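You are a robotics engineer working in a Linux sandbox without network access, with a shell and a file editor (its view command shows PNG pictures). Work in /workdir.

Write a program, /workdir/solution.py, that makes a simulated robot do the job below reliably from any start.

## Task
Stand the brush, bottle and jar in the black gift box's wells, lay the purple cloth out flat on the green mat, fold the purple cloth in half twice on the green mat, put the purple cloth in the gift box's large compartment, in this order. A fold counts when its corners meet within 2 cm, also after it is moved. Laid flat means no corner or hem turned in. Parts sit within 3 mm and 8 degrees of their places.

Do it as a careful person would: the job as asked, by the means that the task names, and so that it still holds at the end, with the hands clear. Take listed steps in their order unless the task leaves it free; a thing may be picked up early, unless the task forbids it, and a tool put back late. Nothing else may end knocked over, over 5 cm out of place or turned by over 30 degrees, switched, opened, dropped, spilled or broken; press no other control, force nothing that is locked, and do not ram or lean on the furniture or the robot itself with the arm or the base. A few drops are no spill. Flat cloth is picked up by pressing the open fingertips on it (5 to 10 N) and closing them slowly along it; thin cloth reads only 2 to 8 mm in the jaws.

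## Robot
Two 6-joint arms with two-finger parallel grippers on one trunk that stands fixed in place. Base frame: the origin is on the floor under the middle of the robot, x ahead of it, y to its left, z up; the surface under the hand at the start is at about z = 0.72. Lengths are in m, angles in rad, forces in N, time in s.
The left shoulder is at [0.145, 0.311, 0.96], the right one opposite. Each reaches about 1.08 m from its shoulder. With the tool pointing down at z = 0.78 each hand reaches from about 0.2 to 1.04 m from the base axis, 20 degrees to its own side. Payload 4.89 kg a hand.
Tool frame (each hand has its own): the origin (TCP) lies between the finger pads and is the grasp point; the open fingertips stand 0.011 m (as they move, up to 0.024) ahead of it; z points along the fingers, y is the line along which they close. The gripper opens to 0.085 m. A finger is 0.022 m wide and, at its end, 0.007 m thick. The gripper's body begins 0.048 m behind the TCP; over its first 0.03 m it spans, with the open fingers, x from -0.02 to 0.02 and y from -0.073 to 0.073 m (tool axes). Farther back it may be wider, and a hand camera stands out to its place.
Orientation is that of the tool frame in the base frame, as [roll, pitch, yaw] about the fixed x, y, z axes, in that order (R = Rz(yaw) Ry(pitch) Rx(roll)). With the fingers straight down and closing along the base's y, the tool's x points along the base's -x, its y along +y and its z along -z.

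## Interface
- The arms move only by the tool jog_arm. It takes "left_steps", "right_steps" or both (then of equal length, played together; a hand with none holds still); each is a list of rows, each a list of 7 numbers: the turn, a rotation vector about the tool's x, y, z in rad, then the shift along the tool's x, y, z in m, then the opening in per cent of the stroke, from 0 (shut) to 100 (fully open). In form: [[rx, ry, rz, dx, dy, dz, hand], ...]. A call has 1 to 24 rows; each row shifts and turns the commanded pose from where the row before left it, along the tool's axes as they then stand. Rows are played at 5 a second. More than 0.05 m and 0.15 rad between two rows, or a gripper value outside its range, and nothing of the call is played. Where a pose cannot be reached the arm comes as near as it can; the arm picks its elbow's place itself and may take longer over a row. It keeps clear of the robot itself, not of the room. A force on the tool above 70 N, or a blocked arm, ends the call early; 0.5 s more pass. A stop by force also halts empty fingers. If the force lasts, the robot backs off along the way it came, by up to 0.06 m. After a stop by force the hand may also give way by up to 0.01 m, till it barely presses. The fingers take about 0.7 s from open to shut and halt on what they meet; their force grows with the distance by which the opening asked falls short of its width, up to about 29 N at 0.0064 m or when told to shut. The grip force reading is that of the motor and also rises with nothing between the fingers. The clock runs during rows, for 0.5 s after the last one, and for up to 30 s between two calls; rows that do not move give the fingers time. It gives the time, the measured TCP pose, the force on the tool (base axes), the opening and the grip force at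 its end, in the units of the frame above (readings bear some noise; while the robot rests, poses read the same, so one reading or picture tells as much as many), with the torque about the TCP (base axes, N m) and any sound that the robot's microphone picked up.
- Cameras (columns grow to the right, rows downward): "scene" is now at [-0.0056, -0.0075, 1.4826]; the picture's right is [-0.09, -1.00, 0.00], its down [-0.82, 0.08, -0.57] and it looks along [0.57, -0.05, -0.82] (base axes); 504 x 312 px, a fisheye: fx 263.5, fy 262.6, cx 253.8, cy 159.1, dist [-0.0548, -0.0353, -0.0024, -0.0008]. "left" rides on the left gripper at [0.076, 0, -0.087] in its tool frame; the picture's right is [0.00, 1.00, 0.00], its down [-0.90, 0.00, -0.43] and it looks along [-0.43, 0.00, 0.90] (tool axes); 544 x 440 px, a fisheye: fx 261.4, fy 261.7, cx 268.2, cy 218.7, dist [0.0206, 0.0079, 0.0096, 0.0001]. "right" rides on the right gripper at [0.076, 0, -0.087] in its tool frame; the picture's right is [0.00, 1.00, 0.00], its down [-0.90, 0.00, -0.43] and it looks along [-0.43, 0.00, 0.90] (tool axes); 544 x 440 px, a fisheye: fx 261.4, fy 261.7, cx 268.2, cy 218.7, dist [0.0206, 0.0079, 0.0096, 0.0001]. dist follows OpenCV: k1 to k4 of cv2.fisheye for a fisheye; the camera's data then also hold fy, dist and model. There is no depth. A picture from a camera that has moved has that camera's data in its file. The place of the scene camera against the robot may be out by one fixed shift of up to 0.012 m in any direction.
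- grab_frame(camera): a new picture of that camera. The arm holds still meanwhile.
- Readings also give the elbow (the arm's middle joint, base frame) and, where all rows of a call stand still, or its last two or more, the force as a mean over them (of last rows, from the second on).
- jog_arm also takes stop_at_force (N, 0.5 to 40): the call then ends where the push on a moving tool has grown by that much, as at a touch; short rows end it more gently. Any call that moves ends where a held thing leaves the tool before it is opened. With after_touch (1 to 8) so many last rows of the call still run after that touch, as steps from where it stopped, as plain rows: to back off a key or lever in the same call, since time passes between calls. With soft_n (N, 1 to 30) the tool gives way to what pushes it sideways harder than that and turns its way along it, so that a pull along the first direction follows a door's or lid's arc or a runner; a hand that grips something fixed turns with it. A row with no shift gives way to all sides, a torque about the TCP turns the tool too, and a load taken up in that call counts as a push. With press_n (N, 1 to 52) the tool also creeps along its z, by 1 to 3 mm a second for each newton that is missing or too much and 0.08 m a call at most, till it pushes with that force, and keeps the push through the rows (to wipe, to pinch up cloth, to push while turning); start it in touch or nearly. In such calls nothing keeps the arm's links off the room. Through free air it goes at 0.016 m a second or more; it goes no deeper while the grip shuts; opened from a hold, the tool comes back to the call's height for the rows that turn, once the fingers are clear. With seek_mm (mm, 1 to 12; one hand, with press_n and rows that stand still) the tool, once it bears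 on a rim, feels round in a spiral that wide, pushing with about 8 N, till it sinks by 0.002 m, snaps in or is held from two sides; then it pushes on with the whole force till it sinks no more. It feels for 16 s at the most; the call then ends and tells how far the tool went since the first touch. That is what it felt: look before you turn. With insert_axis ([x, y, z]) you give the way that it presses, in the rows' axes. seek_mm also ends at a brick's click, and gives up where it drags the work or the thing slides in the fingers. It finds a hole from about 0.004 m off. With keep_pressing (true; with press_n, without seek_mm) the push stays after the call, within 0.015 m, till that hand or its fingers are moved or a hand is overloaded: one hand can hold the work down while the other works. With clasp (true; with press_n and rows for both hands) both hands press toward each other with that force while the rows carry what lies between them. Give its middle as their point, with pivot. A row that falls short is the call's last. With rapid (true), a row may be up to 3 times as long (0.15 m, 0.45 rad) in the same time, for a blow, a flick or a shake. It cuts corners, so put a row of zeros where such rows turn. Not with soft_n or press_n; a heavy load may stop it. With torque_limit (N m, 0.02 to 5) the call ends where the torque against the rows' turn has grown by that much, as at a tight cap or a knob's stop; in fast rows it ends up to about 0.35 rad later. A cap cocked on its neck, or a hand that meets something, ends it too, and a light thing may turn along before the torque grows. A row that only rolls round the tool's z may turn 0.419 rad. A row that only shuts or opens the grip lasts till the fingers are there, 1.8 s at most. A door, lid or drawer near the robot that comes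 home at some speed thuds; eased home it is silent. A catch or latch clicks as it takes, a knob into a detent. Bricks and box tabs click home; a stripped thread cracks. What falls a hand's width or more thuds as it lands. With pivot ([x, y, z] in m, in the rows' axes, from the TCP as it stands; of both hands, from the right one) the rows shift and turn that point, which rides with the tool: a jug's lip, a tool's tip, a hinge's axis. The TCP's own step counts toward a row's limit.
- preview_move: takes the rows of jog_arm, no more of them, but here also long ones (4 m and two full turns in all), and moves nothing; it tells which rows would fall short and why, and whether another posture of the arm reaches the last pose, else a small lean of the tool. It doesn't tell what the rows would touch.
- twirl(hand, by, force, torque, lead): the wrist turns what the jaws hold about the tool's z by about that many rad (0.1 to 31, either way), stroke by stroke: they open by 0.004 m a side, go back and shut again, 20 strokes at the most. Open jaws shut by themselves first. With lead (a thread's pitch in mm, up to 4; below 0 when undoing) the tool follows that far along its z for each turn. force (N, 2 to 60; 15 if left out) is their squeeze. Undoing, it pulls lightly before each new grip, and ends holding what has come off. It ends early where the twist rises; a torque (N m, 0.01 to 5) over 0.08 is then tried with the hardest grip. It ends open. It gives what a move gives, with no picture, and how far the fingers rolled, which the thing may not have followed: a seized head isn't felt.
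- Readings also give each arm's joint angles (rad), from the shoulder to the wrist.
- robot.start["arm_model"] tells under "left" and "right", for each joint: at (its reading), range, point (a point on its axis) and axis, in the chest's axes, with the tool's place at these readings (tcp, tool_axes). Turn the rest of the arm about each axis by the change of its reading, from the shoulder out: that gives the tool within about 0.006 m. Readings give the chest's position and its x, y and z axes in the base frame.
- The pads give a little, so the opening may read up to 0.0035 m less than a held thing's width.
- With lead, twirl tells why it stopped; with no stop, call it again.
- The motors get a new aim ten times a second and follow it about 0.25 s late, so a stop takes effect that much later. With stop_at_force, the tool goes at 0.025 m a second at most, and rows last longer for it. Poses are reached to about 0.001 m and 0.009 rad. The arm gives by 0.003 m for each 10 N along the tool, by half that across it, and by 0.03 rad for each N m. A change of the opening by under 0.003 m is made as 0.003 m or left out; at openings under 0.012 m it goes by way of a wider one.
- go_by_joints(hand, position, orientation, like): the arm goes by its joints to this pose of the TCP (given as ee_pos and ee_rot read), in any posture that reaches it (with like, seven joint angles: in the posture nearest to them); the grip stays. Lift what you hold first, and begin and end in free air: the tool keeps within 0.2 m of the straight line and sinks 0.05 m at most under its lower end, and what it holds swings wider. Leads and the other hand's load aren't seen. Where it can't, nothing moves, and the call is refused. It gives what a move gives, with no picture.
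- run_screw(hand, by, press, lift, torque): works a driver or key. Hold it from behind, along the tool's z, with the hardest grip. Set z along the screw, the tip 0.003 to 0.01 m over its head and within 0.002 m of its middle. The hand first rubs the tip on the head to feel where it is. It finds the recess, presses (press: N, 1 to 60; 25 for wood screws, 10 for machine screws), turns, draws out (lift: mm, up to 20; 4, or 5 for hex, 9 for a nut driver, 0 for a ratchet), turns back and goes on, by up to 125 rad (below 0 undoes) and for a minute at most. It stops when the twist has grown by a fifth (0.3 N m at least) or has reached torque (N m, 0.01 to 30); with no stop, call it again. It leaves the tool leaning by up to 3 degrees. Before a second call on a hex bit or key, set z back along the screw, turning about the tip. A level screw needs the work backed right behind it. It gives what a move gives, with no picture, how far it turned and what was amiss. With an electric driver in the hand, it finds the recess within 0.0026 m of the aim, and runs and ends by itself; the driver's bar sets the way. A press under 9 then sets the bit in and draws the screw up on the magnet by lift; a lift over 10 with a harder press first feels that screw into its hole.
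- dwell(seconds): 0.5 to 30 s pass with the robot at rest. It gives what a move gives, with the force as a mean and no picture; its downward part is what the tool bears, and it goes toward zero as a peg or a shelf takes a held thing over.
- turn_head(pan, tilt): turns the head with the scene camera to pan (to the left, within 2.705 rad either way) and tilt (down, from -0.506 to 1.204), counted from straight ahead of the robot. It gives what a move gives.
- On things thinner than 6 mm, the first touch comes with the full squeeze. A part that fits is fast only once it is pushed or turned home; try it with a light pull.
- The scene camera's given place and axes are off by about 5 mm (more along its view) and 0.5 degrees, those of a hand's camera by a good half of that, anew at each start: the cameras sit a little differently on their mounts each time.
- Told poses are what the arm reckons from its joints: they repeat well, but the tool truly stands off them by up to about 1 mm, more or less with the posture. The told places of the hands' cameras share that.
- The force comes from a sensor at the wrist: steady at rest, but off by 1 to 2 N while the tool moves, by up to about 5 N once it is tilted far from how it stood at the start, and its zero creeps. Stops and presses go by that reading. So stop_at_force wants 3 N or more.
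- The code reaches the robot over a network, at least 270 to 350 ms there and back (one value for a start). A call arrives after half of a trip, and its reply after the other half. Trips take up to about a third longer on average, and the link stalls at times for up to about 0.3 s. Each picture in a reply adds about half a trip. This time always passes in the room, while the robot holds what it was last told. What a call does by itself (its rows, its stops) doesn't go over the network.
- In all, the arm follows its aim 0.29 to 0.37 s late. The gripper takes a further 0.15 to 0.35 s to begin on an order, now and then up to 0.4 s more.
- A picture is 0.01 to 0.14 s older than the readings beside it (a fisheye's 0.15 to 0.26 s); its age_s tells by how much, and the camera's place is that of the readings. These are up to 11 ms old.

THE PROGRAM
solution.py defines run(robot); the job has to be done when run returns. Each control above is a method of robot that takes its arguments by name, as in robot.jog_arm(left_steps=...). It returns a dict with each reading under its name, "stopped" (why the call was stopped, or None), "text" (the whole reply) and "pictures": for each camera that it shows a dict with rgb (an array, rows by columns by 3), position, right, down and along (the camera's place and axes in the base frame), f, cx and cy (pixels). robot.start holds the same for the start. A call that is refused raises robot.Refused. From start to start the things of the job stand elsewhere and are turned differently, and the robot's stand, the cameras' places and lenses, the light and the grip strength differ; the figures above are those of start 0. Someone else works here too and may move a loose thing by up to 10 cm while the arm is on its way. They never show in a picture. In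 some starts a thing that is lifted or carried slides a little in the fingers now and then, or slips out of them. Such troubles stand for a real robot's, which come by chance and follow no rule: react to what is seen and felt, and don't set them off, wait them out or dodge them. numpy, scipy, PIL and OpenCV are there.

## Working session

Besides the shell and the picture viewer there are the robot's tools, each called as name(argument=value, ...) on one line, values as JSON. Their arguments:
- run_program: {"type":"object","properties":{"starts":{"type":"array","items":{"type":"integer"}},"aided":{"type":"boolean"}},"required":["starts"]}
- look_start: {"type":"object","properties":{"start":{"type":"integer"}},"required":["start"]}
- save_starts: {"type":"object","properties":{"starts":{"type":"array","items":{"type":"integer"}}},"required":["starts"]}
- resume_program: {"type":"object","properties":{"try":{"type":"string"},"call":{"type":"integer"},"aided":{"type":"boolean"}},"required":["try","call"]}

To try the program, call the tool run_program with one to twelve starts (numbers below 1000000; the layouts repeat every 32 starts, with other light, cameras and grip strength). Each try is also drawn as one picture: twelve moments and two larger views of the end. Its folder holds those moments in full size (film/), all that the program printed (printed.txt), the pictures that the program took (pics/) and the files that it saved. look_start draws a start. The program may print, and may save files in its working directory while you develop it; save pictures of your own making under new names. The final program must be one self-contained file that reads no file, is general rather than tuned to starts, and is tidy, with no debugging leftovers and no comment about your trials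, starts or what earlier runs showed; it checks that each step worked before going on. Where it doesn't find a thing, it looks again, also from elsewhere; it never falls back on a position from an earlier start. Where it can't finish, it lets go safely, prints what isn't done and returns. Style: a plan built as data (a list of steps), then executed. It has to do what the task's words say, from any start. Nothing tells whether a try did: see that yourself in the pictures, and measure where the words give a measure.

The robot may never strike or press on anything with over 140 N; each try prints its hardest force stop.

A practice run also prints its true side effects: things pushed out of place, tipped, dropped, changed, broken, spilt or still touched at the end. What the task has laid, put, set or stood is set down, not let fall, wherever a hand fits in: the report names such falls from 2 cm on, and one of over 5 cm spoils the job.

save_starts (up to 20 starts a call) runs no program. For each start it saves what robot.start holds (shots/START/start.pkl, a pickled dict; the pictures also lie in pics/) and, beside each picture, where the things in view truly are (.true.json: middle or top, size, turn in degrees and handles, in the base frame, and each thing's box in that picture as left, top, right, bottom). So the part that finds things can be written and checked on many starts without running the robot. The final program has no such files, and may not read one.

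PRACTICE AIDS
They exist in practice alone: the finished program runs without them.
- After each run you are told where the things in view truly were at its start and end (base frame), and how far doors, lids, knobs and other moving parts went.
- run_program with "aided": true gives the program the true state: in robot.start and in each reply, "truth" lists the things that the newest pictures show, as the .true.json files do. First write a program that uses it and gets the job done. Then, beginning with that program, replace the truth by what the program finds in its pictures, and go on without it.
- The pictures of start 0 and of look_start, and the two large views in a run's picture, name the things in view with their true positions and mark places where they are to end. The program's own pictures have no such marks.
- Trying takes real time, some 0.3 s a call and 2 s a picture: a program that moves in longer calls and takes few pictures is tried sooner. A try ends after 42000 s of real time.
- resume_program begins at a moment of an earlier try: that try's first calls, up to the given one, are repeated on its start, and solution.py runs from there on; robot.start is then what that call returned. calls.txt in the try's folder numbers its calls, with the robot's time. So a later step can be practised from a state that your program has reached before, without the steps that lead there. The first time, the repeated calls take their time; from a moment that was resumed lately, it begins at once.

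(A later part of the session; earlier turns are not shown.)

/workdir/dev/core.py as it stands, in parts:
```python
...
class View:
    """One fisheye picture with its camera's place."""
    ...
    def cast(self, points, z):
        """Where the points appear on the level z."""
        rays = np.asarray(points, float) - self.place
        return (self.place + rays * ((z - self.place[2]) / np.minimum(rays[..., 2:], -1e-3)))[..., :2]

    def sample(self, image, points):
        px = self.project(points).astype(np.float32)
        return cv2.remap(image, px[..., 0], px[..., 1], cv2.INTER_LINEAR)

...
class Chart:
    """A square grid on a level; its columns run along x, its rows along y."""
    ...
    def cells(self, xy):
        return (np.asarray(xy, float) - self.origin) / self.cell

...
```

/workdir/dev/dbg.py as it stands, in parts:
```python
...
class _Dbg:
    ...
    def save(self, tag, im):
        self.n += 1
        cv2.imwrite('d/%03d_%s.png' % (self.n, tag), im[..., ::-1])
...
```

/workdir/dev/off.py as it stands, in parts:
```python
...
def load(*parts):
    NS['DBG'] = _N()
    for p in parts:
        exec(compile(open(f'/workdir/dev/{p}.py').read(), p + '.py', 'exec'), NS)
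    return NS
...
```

```bash
cd /workdir; for s in 0 4 6 8 9 13 16 19 20 21 25 31; do echo "== $s"; grep -E -A1 " (hem|heap|kite|ironed) v " runs/016_start$s/log.txt | grep -v "^--" | paste - - | sed -E 's/\[\[.*\]\]//; s/ +/ /g; s/ [0-9.]+ seen/ seen/' | cut -c1-150; done
```

```text
== 0
 126.4 heap v 24 open 0.18 top 77 sides [ 95 147 210 76] 	 seen 0.17 [ 59 215 107 191] gaps [ 9 8 12 44]
 157.8 kite v 25 open 0.43 top 31 sides [ 26 244 174 110] 	 seen 0.39 [226 155 237 136] gaps [ 6 5 27 6]
 200.8 hem v 27 open 0.55 top 34 sides [150 264 120 296] 	 seen 0.56 [291 171 286 153] gaps [4 7 7 3]
 252.7 hem v 29 open 0.96 top 21 sides [275 293 269 274] 	 seen 1.0 [291 295 287 284] gaps [22 7 9 10]
 466.1 heap v 50 open 0.25 top 53 sides [48 67 30 17] 	 seen 0.27 [174 137 146 143] gaps [ 6 7 15 4]
 502.4 kite v 51 open 0.25 top 31 sides [48 66 33 49] 	 seen 0.18 [150 171 150 171] gaps [19 28 5 8]
 514.2 heap v 52 open 0.28 top 30 sides [48 65 33 51] 	 seen 0.29 [159 138 150 178] gaps [13 14 5 10]
 546.8 kite v 53 open 0.3 top 43 sides [ 44 191 103 71] 	 seen 0.23 [107 201 145 224] gaps [35 36 22 5]
 589.6 heap v 55 open 0.3 top 38 sides [ 48 212 57 149] 	 seen 0.31 [219 98 265 122] gaps [ 4 8 6 18]
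 621.1 kite v 56 open 0.29 top 46 sides [ 44 220 52 162] 	 seen 0.25 [ 58 264 165 211] gaps [ 6 2 25 16]
== 4
 118.5 heap v 24 open 0.21 top 70 sides [106 70 160 102] 	 seen 0.21 [118 171 62 210] gaps [12 27 26 6]
 148.6 kite v 25 open 0.21 top 42 sides [ 69 128 49 149] 	 seen 0.21 [243 122 216 73] gaps [ 3 32 32 27]
 187.9 hem v 27 open 0.47 top 44 sides [114 231 97 147] 	 seen 0.49 [237 171 234 187] gaps [ 2 11 26 26]
 252.4 hem v 30 open 0.72 top 28 sides [268 191 252 134] 	 seen 0.73 [230 288 208 277] gaps [11 34 5 8]
 305.2 hem v 32 open 0.68 top 26 sides [248 173 285 142] 	 seen 0.72 [219 264 219 293] gaps [ 2 20 22 14]
 409.2 ironed v 35 open 0.97 top 9 sides [290 291 291 294] 	 seen 1.01 [295 290 284 284] gaps [7 2 2 2]
== 6
 113.2 heap v 24 open 0.2 top 57 sides [112 144 213 65] 	 seen 0.2 [116 141 91 201] gaps [16 7 7 12]
 142.9 kite v 25 open 0.45 top 29 sides [152 216 198 178] 	 seen 0.46 [330 119 361 156] gaps [65 15 38 24]
 183.4 hem v 27 open 0.47 top 24 sides [228 275 269 278] 	 seen 0.47 [189 399 189 399] gaps [136 1 10 129]
 230.8 hem v 29 open 0.5 top 23 sides [209 233 197 232] 	 seen 0.49 [268 146 349 136] gaps [53 27 1 15]
 282.1 heap v 31 open 0.36 top 32 sides [216 149 153 259] 	 seen 0.35 [114 271 144 197] gaps [18 5 10 53]
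 314.3 kite v 32 open 0.41 top 39 sides [107 248 235 119] 	 seen 0.43 [111 186 168 167] gaps [20 6 2 6]
 354.8 heap v 34 open 0.29 top 43 sides [121 158 176 101] 	 seen 0.27 [159 248 159 248] gaps [ 3 101 52 24]
 387.1 kite v 35 open 0.41 top 39 sides [219 163 193 223] 	 seen 0.41 [253 110 286 182] gaps [ 6 23 31 8]
 427.2 hem v 37 open 0.47 top 39 sides [231 194 190 279] 	 seen 0.47 [298 231 298 231] gaps [ 13 3 156 12]
 479.3 heap v 39 open 0.52 top 25 sides [239 249 253 278] 	 seen 0.51 [170 329 206 224] gaps [23 1 10 91]
 512.2 kite v 40 open 0.31 top 36 sides [176 141 127 184] 	 seen 0.29 [345 110 301 75] gaps [17 20 46 3]
 550.2 heap v 42 open 0.36 top 36 sides [197 175 181 238] 	 seen 0.35 [159 335 119 256] gaps [78 12 12 56]
 582.9 kite v 43 open 0.34 top 36 sides [141 167 195 150] 	 seen 0.34 [116 317 121 300] gaps [26 56 56 14]
 624.5 hem v 45 open 0.4 top 57 sides [163 277 223 167] 	 seen 0.39 [126 331 144 255] gaps [39 4 9 53]
== 8
 118.2 heap v 24 open 0.24 top 52 sides [119 118 223 125] 	 seen 0.24 [ 95 173 149 150] gaps [21 8 10 0]
 147.9 kite v 25 open 0.29 top 60 sides [172 129 203 126] 	 seen 0.27 [100 274 125 209] gaps [30 3 24 55]
 191.3 hem v 27 open 0.35 top 31 sides [239 149 120 270] 	 seen 0.34 [323 66 287 102] gaps [ 3 18 14 5]
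 244.0 hem v 29 open 0.74 top 28 sides [253 263 156 243] 	 seen 0.77 [284 279 284 204] gaps [42 15 12 12]
 442.6 heap v 50 open 0.28 top 42 sides [18 10 21 22] 	 seen 0.29 [158 162 149 151] gaps [ 2 11 2 1]
 477.6 kite v 51 open 0.25 top 41 sides [62 18 4 74] 	 seen 0.2 [139 193 114 168] gaps [25 35 9 18]
 505.0 heap v 52 open 0.28 top 32 sides [63 18 3 74] 	 seen 0.29 [123 158 160 194] gaps [18 8 16 26]
 536.0 kite v 53 open 0.37 top 46 sides [207 110 188 101] 	 seen 0.36 [108 294 147 278] gaps [14 42 33 20]
 579.5 hem v 55 open 0.49 top 39 sides [277 64 275 159] 	 seen 0.5 [182 335 146 261] gaps [25 6 25 49]
 629.4 hem v 57 open 0.77 top 26 sides [243 262 214 208] 	 seen 0.81 [229 258 306 271] gaps [ 4 11 4 27]
== 9
 117.1 heap v 24 open 0.18 top 79 sides [103 107 163 120] 	 seen 0.18 [145 138 145 135] gaps [ 9 4 13 63]
 147.3 kite v 25 open 0.35 top 44 sides [ 70 153 209 166] 	 seen 0.31 [141 210 205 178] gaps [53 17 15 2]
 191.6 hem v 27 open 0.43 top 43 sides [118 259 147 152] 	 seen 0.44 [284 174 212 162] gaps [ 5 19 39 22]
 245.4 hem v 30 open 0.77 top 28 sides [264 241 286 157] 	 seen 0.79 [253 301 211 265] gaps [ 3 19 5 2]
 282.1 hem v 32 open 0.75 top 28 sides [263 237 271 125] 	 seen 0.76 [253 282 211 272] gaps [ 1 27 19 9]
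 337.9 hem v 34 open 0.76 top 30 sides [255 238 270 159] 	 seen 0.78 [247 296 219 270] gaps [13 25 7 4]
 387.4 kite v 35 open 0.35 top 46 sides [107 178 235 52] 	 seen 0.34 [301 143 261 73] gaps [19 23 12 1]
 443.2 hem v 37 open 0.31 top 41 sides [139 196 239 53] 	 seen 0.3 [220 127 294 130] gaps [71 34 4 15]
 502.6 heap v 39 open 0.39 top 48 sides [ 19 173 104 166] 	 seen 0.39 [222 133 285 167] gaps [22 25 24 33]
 532.1 kite v 40 open 0.39 top 36 sides [ 45 126 210 207] 	 seen 0.39 [214 321 108 215] gaps [ 1 35 63 5]
 586.0 heap v 42 open 0.46 top 41 sides [ 43 235 195 219] 	 seen 0.48 [264 71 278 176] gaps [11 45 10 1]
 618.0 kite v 43 open 0.35 top 51 sides [ 97 207 47 194] 	 seen 0.33 [224 142 272 105] gaps [24 9 24 16]
== 13
 132.2 heap v 28 open 0.19 top 59 sides [113 125 198 88] 	 seen 0.19 [113 128 86 182] gaps [10 15 3 10]
 161.5 kite v 29 open 0.4 top 27 sides [161 238 231 124] 	 seen 0.4 [179 291 98 369] gaps [13 65 30 14]
 202.5 hem v 31 open 0.52 top 29 sides [289 239 260 139] 	 seen 0.52 [311 44 342 59] gaps [ 2 38 76 1]
 255.0 hem v 33 open 0.88 top 26 sides [266 245 287 230] 	 seen 0.91 [266 267 301 278] gaps [30 29 5 12]
 304.6 hem v 35 open 0.95 top 20 sides [291 273 269 266] 	 seen 0.99 [295 292 286 283] gaps [ 5 10 27 12]
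 355.9 hem v 37 open 0.97 top 13 sides [281 275 284 282] 	 seen 1.0 [287 292 289 288] gaps [ 6 8 7 20]
 405.1 hem v 39 open 0.89 top 28 sides [288 228 204 264] 	 seen 0.95 [299 286 272 279] gaps [11 9 39 35]
 518.5 ironed v 42 open 0.99 top 8 sides [293 291 286 293] 	 seen 1.01 [282 290 292 291] gaps [ 1 3 10 3]
== 16
 126.0 heap v 25 open 0.3 top 52 sides [107 158 211 153] 	 seen 0.31 [131 263 155 206] gaps [23 12 20 66]
 159.0 kite v 26 open 0.36 top 37 sides [176 166 128 157] 	 seen 0.35 [ 93 165 137 202] gaps [43 3 5 1]
 201.9 hem v 28 open 0.61 top 37 sides [257 280 206 181] 	 seen 0.62 [319 54 307 139] gaps [ 8 38 13 3]
 256.8 hem v 30 open 0.89 top 22 sides [215 262 269 203] 	 seen 0.93 [269 296 294 268] gaps [37 22 7 29]
 310.3 hem v 32 open 0.93 top 22 sides [283 268 252 249] 	 seen 0.97 [295 276 282 291] gaps [ 7 10 30 19]
 364.6 hem v 34 open 0.91 top 26 sides [220 271 274 242] 	 seen 0.95 [271 301 288 276] gaps [30 22 8 18]
 420.3 hem v 36 open 0.94 top 25 sides [287 283 254 245] 	 seen 0.98 [300 274 278 300] gaps [10 12 30 13]
 486.3 heap v 38 open 0.92 top 22 sides [251 275 274 251] 	 seen 0.95 [271 298 290 275] gaps [16 19 11 17]
 520.1 kite v 39 open 0.36 top 30 sides [ 76 190 68 171] 	 seen 0.37 [131 200 138 202] gaps [ 1 3 10 39]
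 565.3 hem v 41 open 0.7 top 29 sides [210 198 222 245] 	 seen 0.72 [259 239 265 224] gaps [ 4 15 30 3]
 633.0 hem v 43 open 0.82 top 26 sides [264 289 232 202] 	 seen 0.86 [233 276 291 281] gaps [21 23 12 7]
== 19
 117.1 heap v 24 open 0.29 top 56 sides [140 132 204 163] 	 seen 0.3 [142 274 140 236] gaps [28 9 27 72]
 149.5 kite v 25 open 0.41 top 30 sides [161 148 164 159] 	 seen 0.42 [318 100 332 161] gaps [15 21 34 36]
 190.9 hem v 27 open 0.58 top 21 sides [214 288 222 94] 	 seen 0.59 [270 47 276 132] gaps [ 5 40 1 1]
 243.8 hem v 29 open 0.96 top 18 sides [281 273 289 287] 	 seen 1.0 [287 291 291 288] gaps [16 5 3 8]
 300.2 hem v 31 open 0.94 top 18 sides [250 287 276 267] 	 seen 0.96 [268 280 293 295] gaps [ 7 12 21 9]
 355.5 hem v 33 open 0.93 top 21 sides [275 251 260 283] 	 seen 0.97 [287 295 283 281] gaps [24 6 18 20]
 412.2 hem v 35 open 0.91 top 19 sides [226 283 262 232] 	 seen 0.95 [277 272 286 303] gaps [12 32 24 14]
 467.8 hem v 37 open 0.93 top 21 sides [270 240 276 281] 	 seen 0.97 [283 283 295 288] gaps [26 26 8 18]
 524.5 hem v 39 open 0.94 top 22 sides [244 286 270 230] 	 seen 0.96 [275 274 292 300] gaps [ 9 25 24 12]
 588.4 hem v 41 open 0.92 top 24 sides [270 251 231 280] 	 seen 0.96 [284 288 292 278] gaps [25 28 11 16]
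 690.0 ironed v 44 open 0.98 top 8 sides [291 293 286 286] 	 seen 1.02 [290 287 292 295] gaps [5 4 8 4]
== 20
 136.4 heap v 28 open 0.19 top 80 sides [115 127 193 100] 	 seen 0.18 [ 99 191 131 125] gaps [17 4 17 23]
 166.1 kite v 29 open 0.34 top 57 sides [ 69 160 214 196] 	 seen 0.35 [204 75 193 151] gaps [12 23 14 3]
 191.9 heap v 30 open 0.38 top 49 sides [ 73 160 204 194] 	 seen 0.39 [138 308 175 218] gaps [44 10 20 54]
 222.7 kite v 31 open 0.31 top 49 sides [ 82 148 186 47] 	 seen 0.3 [235 103 225 116] gaps [ 6 14 1 15]
 267.1 hem v 33 open 0.58 top 31 sides [295 253 241 76] 	 seen 0.61 [236 245 226 306] gaps [19 28 84 9]
 319.0 hem v 35 open 0.94 top 23 sides [264 269 292 257] 	 seen 0.98 [281 301 296 272] gaps [15 28 5 9]
 373.8 hem v 37 open 0.96 top 11 sides [285 283 284 279] 	 seen 0.99 [288 288 292 282] gaps [ 7 11 1 18]
 429.6 hem v 39 open 0.92 top 21 sides [290 263 264 264] 	 seen 0.95 [299 290 273 273] gaps [10 12 21 28]
 482.0 hem v 41 open 0.93 top 19 sides [248 257 280 277] 	 seen 0.98 [289 295 290 283] gaps [37 12 14 17]
 537.2 hem v 43 open 0.95 top 18 sides [275 264 270 267] 	 seen 0.98 [296 290 281 284] gaps [14 14 16 23]
 592.9 hem v 45 open 0.95 top 20 sides [249 254 279 276] 	 seen 0.98 [286 298 292 283] gaps [39 16 18 16]
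== 21
 136.4 heap v 28 open 0.23 top 71 sides [105 142 217 116] 	 seen 0.24 [148 182 93 249] gaps [24 47 14 6]
 166.6 kite v 29 open 0.34 top 40 sides [ 92 148 218 173] 	 seen 0.29 [172 114 175 65] gaps [3 8 1 5]
 208.7 hem v 31 open 0.4 top 45 sides [112 286 138 133] 	 seen 0.42 [301 141 289 176] gaps [ 5 32 58 17]
 261.1 hem v 33 open 0.83 top 31 sides [264 220 248 288] 	 seen 0.85 [254 257 292 272] gaps [38 4 5 9]
 321.8 hem v 35 open 0.94 top 18 sides [244 287 281 255] 	 seen 0.98 [290 285 282 291] gaps [ 7 19 20 5]
== 25
 119.0 heap v 24 open 0.21 top 74 sides [101 153 214 97] 	 seen 0.23 [110 216 80 268] gaps [14 42 11 5]
 146.4 heap v 25 open 0.19 top 67 sides [ 69 111 41 90] 	 seen 0.18 [118 149 102 130] gaps [15 13 6 6]
 177.1 kite v 26 open 0.21 top 46 sides [115 35 110 83] 	 seen 0.21 [ 90 200 107 160] gaps [16 6 3 15]
 223.9 heap v 28 open 0.21 top 57 sides [147 45 162 44] 	 seen 0.21 [ 84 204 97 194] gaps [16 15 7 22]
 258.3 kite v 29 open 0.35 top 54 sides [131 89 196 103] 	 seen 0.37 [164 150 194 116] gaps [ 7 3 15 25]
 301.8 heap v 31 open 0.22 top 43 sides [122 78 127 55] 	 seen 0.23 [217 62 220 137] gaps [16 14 22 28]
 346.5 kite v 32 open 0.36 top 37 sides [245 190 181 45] 	 seen 0.38 [224 221 218 106] gaps [39 19 14 8]
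 389.1 hem v 34 open 0.57 top 34 sides [265 286 191 79] 	 seen 0.6 [324 245 184 244] gaps [13 43 43 23]
 440.5 hem v 36 open 0.62 top 41 sides [249 274 216 99] 	 seen 0.64 [258 264 247 145] gaps [ 4 13 15 20]
 489.0 hem v 38 open 0.68 top 37 sides [206 234 165 226] 	 seen 0.73 [269 242 246 232] gaps [ 6 27 29 5]
 538.9 hem v 40 open 0.77 top 22 sides [167 267 202 280] 	 seen 0.81 [221 280 253 294] gaps [20 27 11 5]
 588.4 hem v 42 open 0.77 top 24 sides [170 248 156 270] 	 seen 0.8 [229 283 244 289] gaps [ 2 10 31 15]
 643.5 heap v 44 open 0.79 top 21 sides [161 265 201 274] 	 seen 0.82 [280 254 291 232] gaps [25 12 6 15]
 677.0 kite v 45 open 0.38 top 45 sides [101 160 195 202] 	 seen 0.39 [171 289 139 326] gaps [42 50 59 33]
== 31
 116.6 heap v 24 open 0.19 top 65 sides [ 91 150 206 78] 	 seen 0.19 [ 93 165 73 201] gaps [13 26 2 15]
 146.8 kite v 25 open 0.31 top 40 sides [ 11 176 127 197] 	 seen 0.33 [241 170 157 121] gaps [ 4 24 27 11]
 190.8 hem v 27 open 0.39 top 43 sides [ 10 221 163 191] 	 seen 0.39 [265 175 203 140] gaps [27 19 24 25]
 244.4 hem v 29 open 0.44 top 30 sides [111 242 239 259] 	 seen 0.44 [259 169 255 43] gaps [ 3 1 18 11]
 296.0 hem v 31 open 0.68 top 39 sides [271 159 156 224] 	 seen 0.7 [258 265 193 277] gaps [12 18 18 45]
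 347.1 hem v 33 open 0.76 top 41 sides [253 205 254 272] 	 seen 0.8 [250 269 236 285] gaps [15 20 13 10]
 463.4 ironed v 36 open 0.99 top 12 sides [290 292 294 293] 	 seen 1.02 [292 285 290 292] gaps [2 0 4 3]
```

```bash
cd /workdir && cat > t/zoom.py <<'E'
"""zoom.py RUN:view ... : rectified crops of saved views round the true cloth"""
import sys, pickle, numpy as np, cv2
exec(open('/workdir/dev/core.py').read())
from PIL import Image, ImageDraw
cell=int(sys.argv[1]); half=float(sys.argv[2]); ims=[]
for a in sys.argv[3:]:
    r,v=a.split(':'); run,s=r.split('_')
    d=pickle.load(open(f'/workdir/runs/{run}_start{s}/d/v{int(v):03d}.pkl','rb'))
    view=View.__new__(View); view.__dict__.update(d['view'])
    c=np.array(d['truth']['purple cloth']['own_corners'])
    ch=Chart(d['truth']['purple cloth']['centre'],half,2*half/cell,0.724)
    im=view.sample(view.rgb,ch.points).astype(np.float32)
    im=np.clip((im-cv2.GaussianBlur(im,(0,0),25))*2.2+cv2.GaussianBlur(im,(0,0),25),0,255).astype(np.uint8).copy()
    for p in c: cv2.circle(im,tuple(int(x) for x in ch.cells(view.cast(p,0.724))),4,(255,255,0),1)
    I=Image.fromarray(np.ascontiguousarray(im.transpose(1,0,2)[::-1,::-1])); ImageDraw.Draw(I).text((2,2),a+' z '+str(((c[:,2]-0.72)*1000).round().astype(int)),fill=(255,255,0)); ims.append(I)
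n=2000//cell; W=Image.new('RGB',(cell*min(n,len(ims)),cell*((len(ims)+n-1)//n)))
for i,I in enumerate(ims): W.paste(I,(i%n*cell,i//n*cell))
W.save('/workdir/v/a.png')
E
python t/zoom.py 480 0.18 016_16:32 016_16:34 016_16:36 016_19:33 016_19:35 016_19:39 016_20:41 016_20:45 016_13:39 016_21:35 016_0:29 016_9:32
```

```text
(no output)
```

View /workdir/v/a.png

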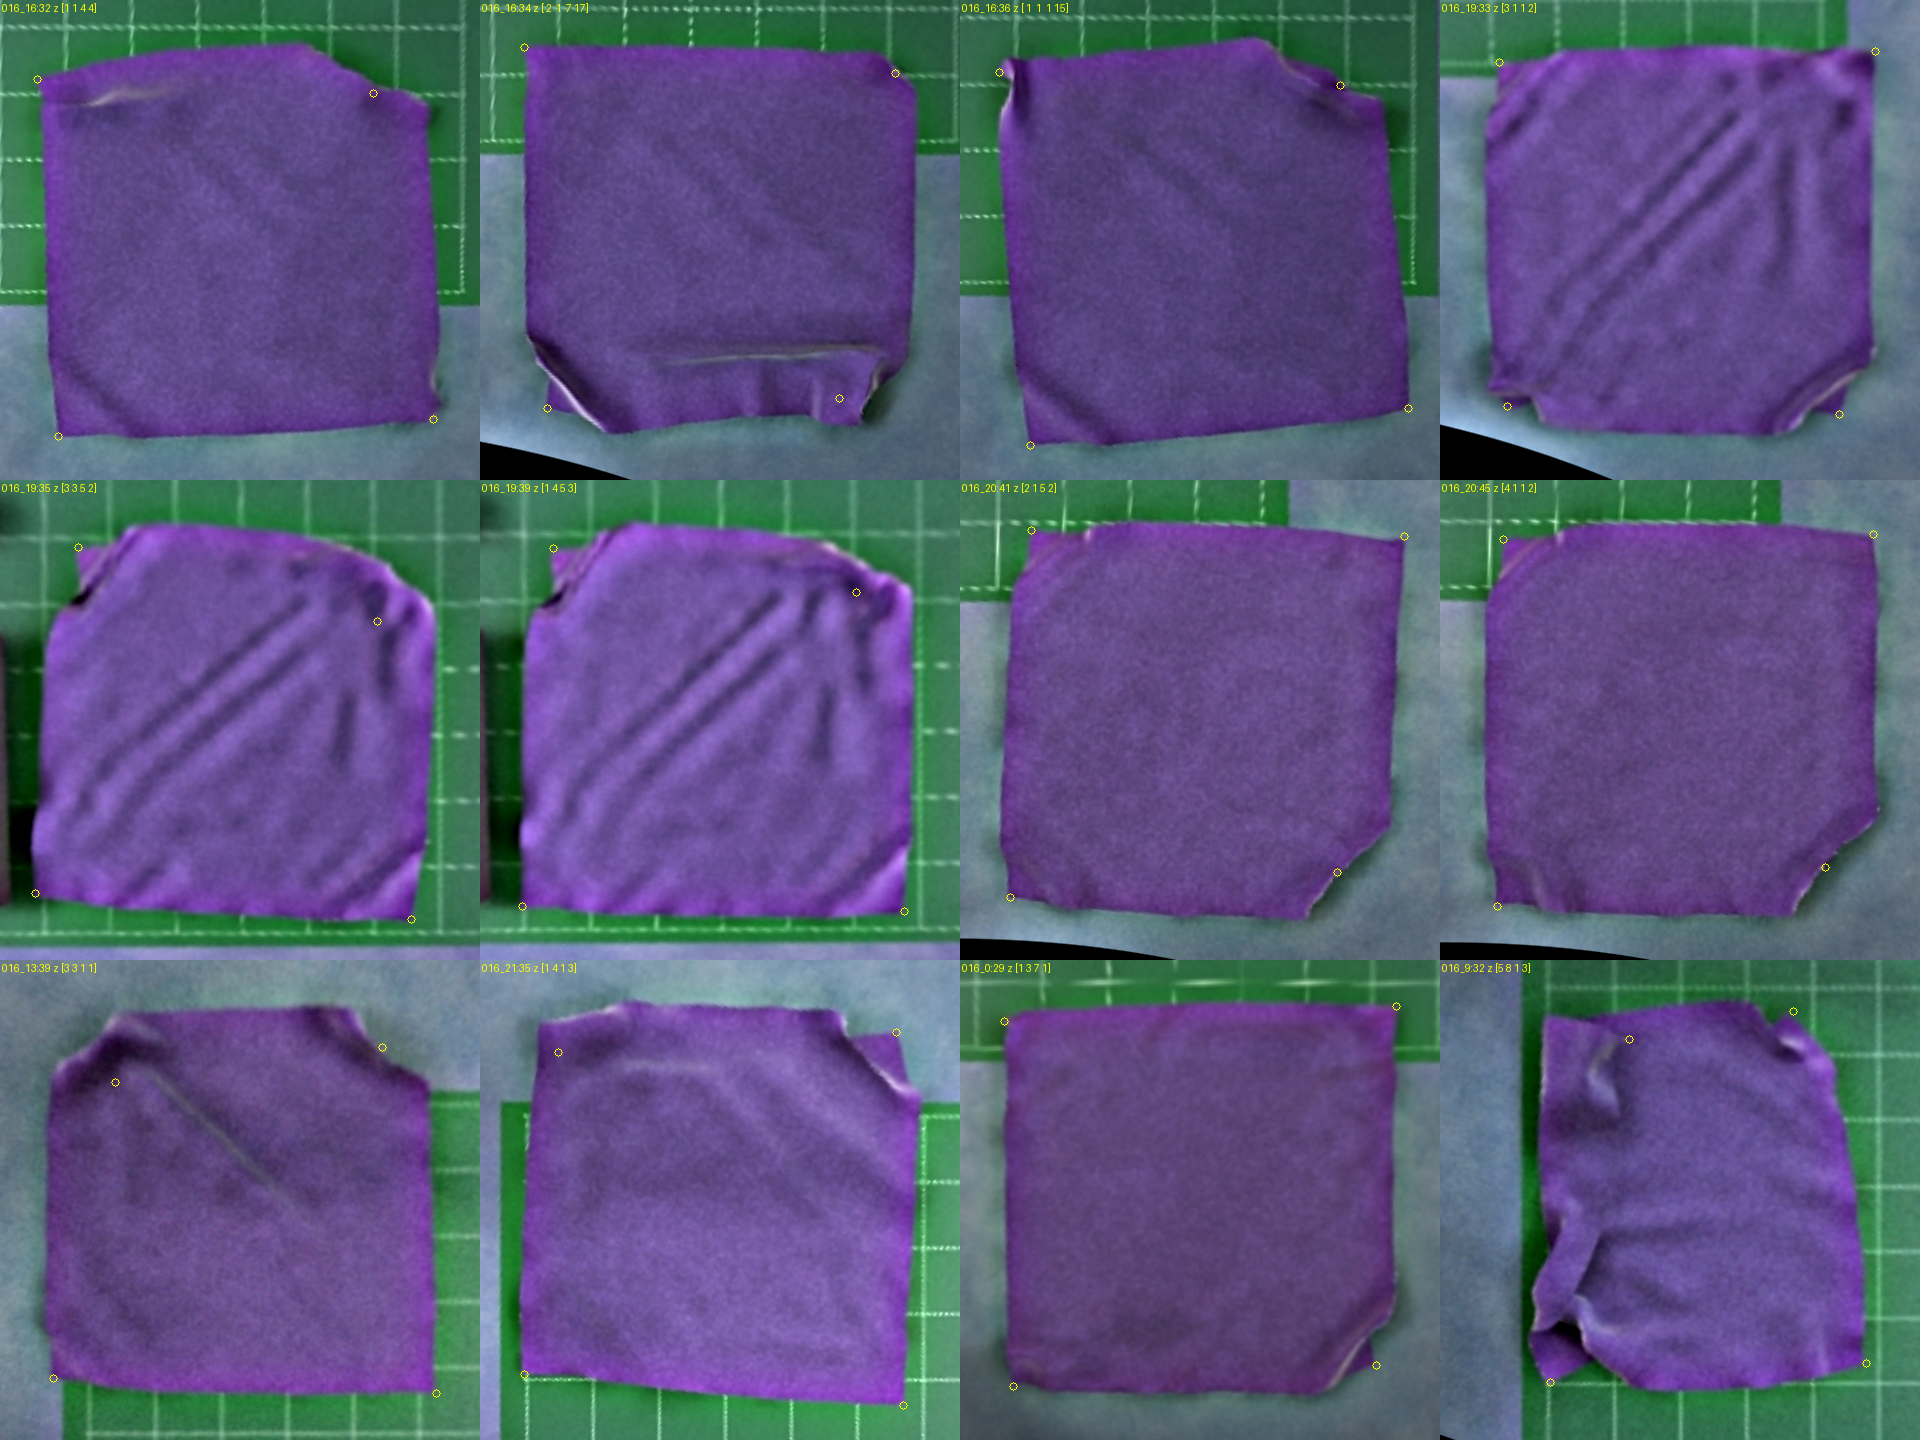

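```bash
cd /workdir && cat dev/off.py | head -40; for d in runs/011_*; do echo "== $d"; grep -E "seated\?|TRUE seat|lowered|seek|TROUBLE|real" $d/log.txt | cut -c1-135; done | head -150
```

```text
"""offline helpers"""
import sys, json, pickle, glob, os
sys.path.insert(0, '/workdir/dev')
import numpy as np, cv2
from PIL import Image
NS = {}
class _N:
    def __getattr__(s, k): return lambda *a, **k: None
def load(*parts):
    NS['DBG'] = _N()
    for p in parts:
        exec(compile(open(f'/workdir/dev/{p}.py').read(), p + '.py', 'exec'), NS)
    return NS
def file_view(path):
    j = json.load(open(path + '.json'))
    j = j.get('camera', j)
    j['rgb'] = np.array(Image.open(path + '.png').convert('RGB'))
    v = NS['View'](j); v.opening = None if 'scene' in path else 100
    return v
def pkl_view(path):
    d = pickle.load(open(path, 'rb'))
    v = NS['View'].__new__(NS['View']); v.__dict__.update(d['view']); v.truth = d['truth']; v.readings = d['readings']
    return v
def show(ims, cols, name='/workdir/v/a.png', labels=None):
    h = max(i.shape[0] for i in ims); w = max(i.shape[1] for i in ims)
    rows = (len(ims) + cols - 1) // cols
    W = np.zeros((rows * h, cols * w, 3), np.uint8)
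    for k, i in enumerate(ims):
        if i.ndim == 2: i = np.dstack([i] * 3)
        i = np.ascontiguousarray(i.astype(np.uint8))
        if labels: cv2.putText(i, str(labels[k]), (2, 11), cv2.FONT_HERSHEY_PLAIN, 0.9, (255, 255, 0), 1)
        W[(k // cols) * h:(k // cols) * h + i.shape[0], (k % cols) * w:(k % cols) * w + i.shape[1]] = i
    cv2.imwrite(name, W[..., ::-1]); print(W.shape)
== runs/011_start10
 169.2 lowered [-0.557  -0.298   4.1857] [0.2, 0.4, 0.9]
 184.8 seated? brush 0.66 0.97 [-0.519  -0.2969  0.3149] 1.4
 184.8   TRUE seat brush [93.9 33.1  8. ] tilt 0 box [0.69, 0.172, 0.743] -87.0
 233.5 TROUBLE it slipped from the fingers
 324.9 TROUBLE it slipped from the fingers
 398.1 lowered [ 0.4     0.1001 -1.5181] [0.4, -0.4, 1.2]
 453.5 lowered [ 0.2469 -0.1839 -0.435 ] [-1.1, -1.4, -0.2]
 514.8 lowered [ 0.0036 -0.6304 12.5413] [-0.5, -1.0, 0.5]
 518.9 seek [ 0.5036 -0.4304  4.0413] t: 518.9
 535.1 seated? bottle 0.59 0.84 [3.3076 0.8171 3.556 ] 0.0
 535.1   TRUE seat bottle [ 73.  -59.9   8. ] tilt 0 box [0.69, 0.173, 0.743] -87.0
 535.1 TROUBLE the bottle does not sit in its well
 587.3 TROUBLE the fingers missed the jar
 659.7 lowered [ 0.3446 -0.6566 10.9482] [0.1, 0.1, 0.4]
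 664.6 seek [ 0.8446 -0.3566  2.3482] t: 664.6
 679.3 seated? jar 0.43 0.93 [1.1037 0.9665 7.5037] 0.0
 679.3   TRUE seat jar [120.  -60.2   8. ] tilt 0 box [0.691, 0.174, 0.743] -88.0
 679.3 TROUBLE the jar does not sit in its well
 775.2 lowered [-0.0078 -0.0992 16.4003] [0.4, -0.5, 1.0]
 782.8 seek [-0.0078 -2.5992  6.3003] t: 782.8
 797.3 seated? jar 0.5 0.94 [0.9829 0.85   6.7828] 0.0
 797.3   TRUE seat jar [120.  -59.2   8. ] tilt 0 box [0.69, 0.175, 0.743] -88.0
 797.3 TROUBLE the jar does not sit in its well
 805.1 real 1960.8730080127716
== runs/011_start11
 185.5 lowered [ 0.4484  0.0112 10.0992] [-0.5, 0.2, -0.1]
 189.3 seek [2.0484 0.2112 3.5992] t: 189.3
 205.5 seated? brush 0.69 0.97 [-0.229   0.7115  0.1911] 1.7
 205.5   TRUE seat brush [94.6 35.5  8. ] tilt 0 box [0.756, 0.155, 0.743] -110.0
 260.1 lowered [ 0.2116 -0.7321  3.4163] [0.0, 0.0, 1.5]
 276.1 seated? bottle 0.65 0.84 [0.956  1.2993 2.6022] 0.0
 276.1   TRUE seat bottle [ 75.6 -58.7   8. ] tilt 0 box [0.756, 0.155, 0.743] -110.0
 334.1 lowered [ 0.0987 -0.1718 10.1923] [-0.4, 0.5, 1.0]
 338.2 seek [ 0.5987 -0.3718  1.7923] t: 338.2
 352.1 seated? jar 0.55 0.94 [0.5612 1.8756 5.9972] 0.0
 352.1   TRUE seat jar [120.2 -58.4   8. ] tilt 0 box [0.757, 0.155, 0.743] -110.0
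 352.1 TROUBLE the jar does not sit in its well
 446.9 lowered [ 0.625  -0.2176 11.7048] [0.1, -0.1, 0.7]
 454.4 seek [-2.675  -2.7176  1.3048] t: 454.4
 469.7 seated? jar 0.53 0.92 [2.2708 0.2443 4.087 ] 0.0
 469.7   TRUE seat jar [120.  -60.6   8. ] tilt 0 box [0.757, 0.156, 0.743] -110.0
 469.7 TROUBLE the jar does not sit in its well
 572.2 lowered [ 0.1245  0.344  11.6515] [-0.4, -0.5, 1.2]
 580.5 seek [-2.7755 -2.956   1.0515] t: 580.5
 595.6 seated? jar 0.55 0.92 [2.3129 0.5173 3.3558] 0.0
 595.6   TRUE seat jar [119.6 -59.7   8. ] tilt 0 box [0.757, 0.157, 0.743] -110.0
 600.9 real 1378.2126426696777
== runs/011_start16
 185.9 lowered [-0.1458 -0.0211  2.6402] [0.5, 0.4, -0.3]
 201.0 seated? brush 0.67 0.98 [-0.4615  0.3361  0.7026] 1.5
 201.0   TRUE seat brush [95.3 33.6  8. ] tilt 0 box [0.723, -0.01, 0.743] 82.0
 254.0 lowered [ 0.1191 -0.4665  3.6833] [0.6, -0.5, 1.0]
 269.8 seated? bottle 0.68 0.86 [0.236  0.1511 2.6517] 0.0
 269.8   TRUE seat bottle [ 74.1 -60.3   8. ] tilt 0 box [0.723, -0.01, 0.743] 82.0
 338.6 lowered [0.1166 0.1227 3.0016] [-0.6, 0.8, 0.6]
 353.5 seated? jar 0.56 0.79 [ 4.7405 -0.2174 -1.536 ] 0.0
 353.5   TRUE seat jar [120.6 -60.8   8. ] tilt 0 box [0.723, -0.01, 0.743] 82.0
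 353.5 TROUBLE the jar does not sit in its well
 436.6 lowered [-0.5176  0.3845  3.6305] [0.2, 0.5, 1.4]
 451.6 seated? jar 0.56 0.91 [ 3.9984 -1.4953 -1.5395] 0.0
 451.6   TRUE seat jar [119.5 -60.    8. ] tilt 0 box [0.723, -0.01, 0.743] 82.0
 451.6 TROUBLE the jar does not sit in its well
 538.6 lowered [-0.3278 -0.1224  3.8439] [0.7, 0.4, 0.6]
 553.1 seated? jar 0.56 0.91 [ 3.6485 -1.7473 -1.9436] 0.0
 553.1   TRUE seat jar [118.7 -61.1   8. ] tilt 0 box [0.722, -0.01, 0.743] 82.0
 553.1 TROUBLE the jar does not sit in its well
 561.2 real 1322.5952780246735
== runs/011_start18
 174.2 lowered [0.3166 0.0223 2.6914] [0.6, 0.5, 1.3]
 190.1 seated? brush 0.59 0.97 [ 3.1594  2.1525 -7.0931] 4.6
 190.1   TRUE seat brush [95.4 33.6  8. ] tilt 0 box [0.522, -0.355, 0.743] -106.0
 190.1 TROUBLE the brush does not sit in its well
 240.8 lowered [ 0.236  -0.1721  3.7772] [0.4, -0.1, 1.0]
 256.4 seated? brush 0.57 0.97 [ 3.0479 -0.2384 -5.1092] 2.4
 256.4   TRUE seat brush [94.5 33.3  8. ] tilt 0 box [0.522, -0.355, 0.743] -106.0
 256.4 TROUBLE the brush does not sit in its well
 308.0 lowered [ 0.1157 -0.6067  4.2497] [0.5, 0.0, 1.2]
 323.7 seated? brush 0.58 0.97 [ 3.2897  0.487  -4.2644] 3.1
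 323.7   TRUE seat brush [95.4 33.6  8. ] tilt 0 box [0.522, -0.355, 0.743] -106.0
 323.7 TROUBLE the brush does not sit in its well
 381.4 TROUBLE an arm was held up on its way
 429.1 TROUBLE an arm was held up on its way
 472.5 TROUBLE an arm was held up on its way
 525.4 TROUBLE it slipped from the fingers
 594.0 lowered [-0.2405  0.1626  3.8939] [0.5, 0.4, 0.8]
 608.0 seated? jar 0.59 0.94 [ 2.0614  0.7019 -0.0982] 0.0
 608.0   TRUE seat jar [118.3 -60.7   8. ] tilt 0 box [0.522, -0.355, 0.743] -106.0
 612.5 real 1417.251577615738
== runs/011_start22
 205.2 lowered [ 0.2352  0.1419 11.3138] [-0.6, 0.2, 0.7]
 209.3 seek [0.0352 0.1419 3.0138] t: 209.3
 225.3 seated? brush 0.59 0.96 [ 3.4298 -0.1375 -3.946 ] 3.8
 225.3   TRUE seat brush [95.9 33.4  8. ] tilt 0 box [0.694, 0.252, 0.743] 88.0
 225.3 TROUBLE the brush does not sit in its well
 297.0 lowered [ 0.3358 -0.0081  3.9846] [-0.4, 0.2, 0.6]
 313.0 seated? brush 0.58 0.96 [  2.1983   1.7097 -11.2815] 7.0
 313.0   TRUE seat brush [94.9 33.3  8. ] tilt 0 box [0.694, 0.252, 0.743] 88.0
 313.0 TROUBLE the brush does not sit in its well
 384.5 lowered [-0.3408  0.3438  3.545 ] [-0.2, 0.5, 0.5]
 400.4 seated? brush 0.58 0.96 [  1.9357   2.0805 -12.0758] 7.6
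 400.4   TRUE seat brush [94.9 33.3  8. ] tilt 0 box [0.694, 0.252, 0.743] 88.0
 400.4 TROUBLE the brush does not sit in its well
 489.5 lowered [-0.6064  0.5207  3.2397] [-0.5, 0.3, 0.7]
 505.6 seated? bottle 0.67 0.81 [3.0013 0.1636 0.2965] 0.0
 505.6   TRUE seat bottle [ 74.2 -60.4   8. ] tilt 0 box [0.694, 0.252, 0.743] 88.0
 505.6 TROUBLE the bottle does not sit in its well
 561.7 lowered [0.7054 0.0961 2.7752] [-0.3, 0.0, 0.8]
 577.9 seated? bottle 0.68 0.81 [ 2.2018 -1.0435 -0.1509] 0.0
 577.9   TRUE seat bottle [ 74.2 -61.4   8. ] tilt 0 box [0.694, 0.252, 0.743] 88.0
 632.1 lowered [-0.0197 -0.3002 10.1536] [-0.6, -0.4, 0.2]
 635.8 seek [-0.5197  1.5998  1.3536] t: 635.8
 651.1 seated? jar 0.52 0.49 [ 2.7803 -0.6647 -6.4185] 0.0
 651.1   TRUE seat jar [121.2 -60.8   8. ] tilt 0 box [0.694, 0.252, 0.743] 88.0
 651.1 TROUBLE the jar does not sit in its well
 688.6 TROUBLE the jar has been moved
 721.5 TROUBLE the jar has been moved
 729.2 real 1728.4529385566711
== runs/011_start23
 160.6 TROUBLE it slipped from the fingers
 268.2 lowered [-0.0446  0.2398 14.6726] [0.2, 0.6, -0.1]
 287.1 seek [0.3554 0.4398 5.9726] t: 287.1
 303.6 seated? brush 0.54 0.91 [ 3.4205  0.0234 -4.5113] 2.4
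 303.6   TRUE seat brush [95.1 33.1  8. ] tilt 0 box [0.729, -0.042, 0.743] 84.0
 303.6 TROUBLE the brush does not sit in its well
 377.9 lowered [ 0.0786 -0.5029  4.0544] [0.1, 0.7, 1.3]
 394.7 seated? brush 0.57 0.92 [ 3.0236  0.7005 -5.1068] 2.8
 394.7   TRUE seat brush [95.1 33.1  8. ] tilt 0 box [0.729, -0.042, 0.743] 84.0
 394.7 TROUBLE the brush does not sit in its well
 461.4 lowered [-0.4122  0.1014  3.5556] [-0.7, -0.2, 1.6]
 477.8 seated? bottle 0.7 0.86 [0.1642 0.335  3.3898] 0.0
 477.8   TRUE seat bottle [ 73.7 -60.6   8. ] tilt 0 box [0.729, -0.042, 0.743] 84.0
 562.0 lowered [-0.0652 -0.1742  1.0184] [0.1, 0.5, 1.4]
 576.5 seated? jar 0.47 0.7 [ 3.3152 -0.6513 -4.4675] 0.0
 576.5   TRUE seat jar [121.  -60.7   8. ] tilt 0 box [0.729, -0.042, 0.743] 84.0
 576.5 TROUBLE the jar does not sit in its well
 657.8 lowered [0.5112 0.08   3.6406] [0.1, -0.5, 0.9]
 672.9 seated? jar 0.55 0.86 [ 3.6657 -2.4988 -3.2632] 0.0
 672.9   TRUE seat jar [119.  -60.9   8. ] tilt 0 box [0.729, -0.042, 0.743] 84.0
 672.9 TROUBLE the jar does not sit in its well
 761.4 lowered [ 0.6059 -0.1892 11.734 ] [0.1, -0.4, -0.5]
 780.2 seek [0.5059 0.0108 4.234 ] t: 780.2
 795.8 seated? jar 0.56 0.88 [ 3.9213 -1.5674 -2.9711] 0.0
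 795.8   TRUE seat jar [120.4 -58.8   8. ] tilt 0 box [0.727, -0.041, 0.743] 82.0
 795.8 TROUBLE the jar does not sit in its well
 804.0 real 2075.201767683029
== runs/011_start28
 183.3 lowered [ 0.3991 -0.5515  3.268 ] [0.0, -0.9, 0.3]
 198.9 seated? brush 0.66 0.98 [ 2.089  -0.1104 -2.2904] 2.9
 198.9   TRUE seat brush [94.9 33.1  8. ] tilt 0 box [0.749, 0.114, 0.743] 93.0
```

```bash
cd /workdir && for s in 10 23 11; do echo "== $s"; grep -E "inhand|box check|still there|gripped" runs/011_start$s/log.txt | sed -E 's/ +/ /g' | cut -c1-125 | head -24; done; grep -E " box [01]" runs/011_start1[08]/log.txt | sed -E 's/ +/ /g' | cut -d: -f2 | head -24
```

```text
== 10
 146.2 still there 0.98 [-0.2008 -1.3478]
 155.6 gripped 0.0339 33.2 [-0.0522 0.134 0.2524]
 157.0 inhand lifted v 28 true [-1.1 0.2 0.5] 0 seen [0.5 2.1 0.4] 0.62 open 0.0339
 162.3 inhand over v 30 true [-0.9 -0.2 0.6] 1 seen [-1.4 0.9 0.5] 0.99 open 0.0339
 162.3 box check 0.67 [-0.0527 -0.348 -0.0009]
 218.1 still there 0.78 [0.2342 0.1887]
 227.7 gripped 0.0304 30.2 [-0.7754 -0.2421 0.596 ]
 229.1 inhand lifted v 37 true [ 0.4 0.5 -0.1] 90 seen [-0.5 0.4 1.5] 0.79 open 0.0304
 318.2 gripped 0.0304 30.3 [-0.133 -0.3411 -0.2744]
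 319.6 inhand lifted v 48 true [1.2 0.2 0.1] 90 seen [-3.7 0.9 3.6] 0.75 open 0.0304
 375.9 still there 0.88 [-0.6522 1.0958]
 385.3 gripped 0.0304 30.5 [-0.4387 0.1414 0.8172]
 386.8 inhand lifted v 56 true [ 1. 0.1 -1. ] 90 seen [-0.9 -0.2 1.1] 0.91 open 0.0304
 440.3 gripped 0.0304 29.6 [ 0.1368 0.4984 -0.6321]
 441.7 inhand lifted v 61 true [ 0.3 -0.6 1.1] 90 seen [-4.3 0.7 4.1] 0.76 open 0.0304
 493.3 still there 0.74 [-0.0405 0.4781]
 503.2 gripped 0.0301 30.8 [ 0.0481 -0.0749 -0.2504]
 504.6 inhand lifted v 69 true [-0.3 0.6 -0.4] 0 seen [-2.9 0.3 4.1] 0.84 open 0.0301
 508.6 inhand over v 71 true [0.1 0.9 0.2] 1 seen [-2.4 0.5 3.8] 0.87 open 0.0301
 508.6 box check 0.6172839506172839 [ 0.6091 -0.8448 -0.0003]
 514.8 inhand stuck v 72 true [ 0.5 0.9 -0.6] 1 seen [-1.9 0.1 2.5] 0.85 open 0.0301
 578.8 still there 0.96 [-0.1213 0.2825]
 587.3 gripped 0.0 25.6 [-0.3403 0.3284 0.1893]
 637.6 still there 0.96 [0.311 0.0624]
== 23
 141.2 still there 0.93 [-0.2258 2.4403]
 150.7 gripped 0.0341 41.6 [ 0.432 -0.2155 -0.426 ]
 152.1 inhand lifted v 28 true [-0.1 1.3 -0. ] 0 seen [ 0.4 1. -3.1] 0.39 open 0.0341
 157.4 inhand over v 30 true [ 0.6 0.9 -0.3] 1 seen [-2.8 1.1 2. ] 0.98 open 0.0341
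 157.4 box check 0.0 [0. 0. 0.]
 230.1 still there 0.97 [0.434 0.7971]
 238.7 gripped 0.0341 41.0 [ 0.0885 0.0606 -0.1674]
 240.2 inhand lifted v 44 true [-0.2 -1.8 0.5] 0 seen [-2. -1.2 1.2] 0.97 open 0.0341
 242.9 inhand over v 46 true [ 0. -1.6 0.5] 1 seen [-4.6 -0.7 5.8] 0.98 open 0.0341
 242.9 box check 0.0 [0. 0. 0.]
 268.2 inhand stuck v 50 true [-0.3 -1.9 3.4] 1 seen [-2.4 -0.9 3.7] 0.99 open 0.0341
 337.9 still there 0.98 [3.0224 0.2202]
 347.1 gripped 0.0341 42.3 [-0.6546 0.0958 -0.0384]
 348.6 inhand lifted v 60 true [ 1.3 -1.5 0.3] 0 seen [-1.1 -0.5 0.7] 0.98 open 0.0341
 351.4 inhand over v 62 true [ 0.6 -1.1 0.2] 0 seen [-2.3 -0.3 2.2] 0.99 open 0.0341
 351.4 box check 0.45263157894736844 [12.4636 -1.6222 0.0004]
 439.7 still there 0.77 [0.2814 0.1772]
 449.1 gripped 0.0304 37.8 [ 0.3823 0.7101 -0.6082]
 450.5 inhand lifted v 75 true [-0.4 0.4 0.7] 0 seen [-2.6 0.2 3.3] 0.89 open 0.0304
 454.0 inhand over v 77 true [-0.4 -0.3 0.1] 1 seen [-1.9 -0. 2.3] 0.93 open 0.0304
 454.0 box check 0.5726495726495726 [0.3749 0.2621 0. ]
 519.9 still there 0.95 [0.0883 0.692 ]
 528.4 gripped 0.0279 41.2 [ 0.068 -0.0835 -0.2604]
 529.9 inhand lifted v 87 true [ 0.8 -0.4 -0.6] 0 seen [-0.8 0.9 1.5] 0.98 open 0.0279
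== 11
 164.2 still there 0.97 [ 0.2573 -1.1939]
 173.2 gripped 0.034 32.4 [-0.5933 0.0984 0.095 ]
 174.6 inhand lifted v 32 true [ 0.6 -0.5 -0.3] 0 seen [ 0.9 3. -0.8] 0.92 open 0.034
 178.7 inhand over v 34 true [ 0.9 -0.1 0.3] 1 seen [-0.9 -0.2 0.8] 0.97 open 0.034
 178.7 box check 0.5827338129496403 [ 0.4016 -0.2004 -0.0003]
 185.5 inhand stuck v 35 true [ 0.1 0.1 -0.1] 2 seen [-3.4 0.3 3. ] 0.98 open 0.034
 238.1 still there 0.79 [-0.184 0.1033]
 247.3 gripped 0.0303 29.5 [-0.1153 0.3638 0.4458]
 248.6 inhand lifted v 45 true [ 0.9 0.2 -1. ] 0 seen [-1.6 -0.1 1.8] 0.89 open 0.0303
 252.9 inhand over v 47 true [ 0.8 0. -0.1] 1 seen [-2.1 -0.5 2.7] 0.89 open 0.0303
 252.9 box check 0.7582417582417582 [-0.886 -0.0798 0.0015]
 310.9 still there 0.97 [0.4923 1.0384]
 319.3 gripped 0.0279 31.4 [-0.8195 0.1648 0.5091]
 320.7 inhand lifted v 57 true [ 0.7 -0.7 -2.2] 0 seen [ 0.6 -1.2 -2.4] 0.98 open 0.0279
 326.9 inhand over v 59 true [-0.5 0.2 -1.7] 0 seen [-0.6 0.1 0.2] 0.98 open 0.0279
 326.9 box check 0.6528925619834711 [-0.586 -1.3421 0.0016]
 334.1 inhand stuck v 60 true [-0.4 -0.5 -1.3] 0 seen [ -4.8 3.3 -11.1] 0.2 open 0.0279
 409.1 still there 0.95 [0.1582 0.3387]
 418.0 gripped 0.0279 31.3 [ 0.3124 0.1224 -0.092 ]
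 419.4 inhand lifted v 73 true [ 0.1 -0.9 0.9] 0 seen [-8. -2.9 24.9] 0.18 open 0.0279
 422.6 inhand over v 75 true [ 0.2 -0.6 0.7] 1 seen [-13.6 -2.8 32.3] 0.25 open 0.0279
 422.6 box check 0.4583333333333333 [-9.0658 1.836 0.0002]
 446.9 inhand stuck v 79 true [ 0.1 -0.4 1. ] 1 seen [-5.2 0.4 7.4] 0.55 open 0.0279
 534.7 still there 0.94 [ 0.1913 -0.0863]
 9.1 mat [ 0.77 -0.198] out [ 1. -0.] box 0.7495791912078857 [0.7 0.167 0.728]
 142.6 box 0.89 [-0.7 1.2 0.9] -0.2 tilt 0.0
 487.0 box 0.67 [0.6 1.9 0.1] -0.2 tilt 0.6
 573.3 box 0.55 [-0.3 2.9 0.4] -0.4 tilt 0.2
 631.9 box 0.55 [0.1 2.8 0.4] -0.5 tilt 0.7
 728.9 box 0.61 [0.2 2.9 0.2] 0.5 tilt 1.0
 763.4 box 0.57 [0.6 2.8 0.5] 0.3 tilt 1.0
 8.8 mat [0.432 0.006] out [1. 0.] box 0.7083318829536438 [ 0.512 -0.344 0.728]
 130.4 box 0.73 [-0.9 0.1 0.8] -1.3 tilt 0.5
 163.7 box 0.77 [ 1.4 -1. 1.2] -0.7 tilt 0.2
 217.0 box 0.71 [ 0.9 -0.7 0.9] -0.5 tilt 0.3
 283.5 box 0.73 [ 0.9 -0.7 0.9] -0.5 tilt 0.5
 376.8 box 0.68 [ 1.2 -0.1 0.4] -0.5 tilt 0.3
 417.9 box 0.73 [ 1. -0.9 1.1] -0.5 tilt 0.3
 461.3 box 0.7 [ 0.6 -0.9 0.7] -0.5 tilt 0.3
 502.0 box 0.72 [ 0.9 -0.8 0.9] -0.5 tilt 0.2
 566.1 box 0.65 [ 1. -0.5 1.1] -0.5 tilt 0.3
```

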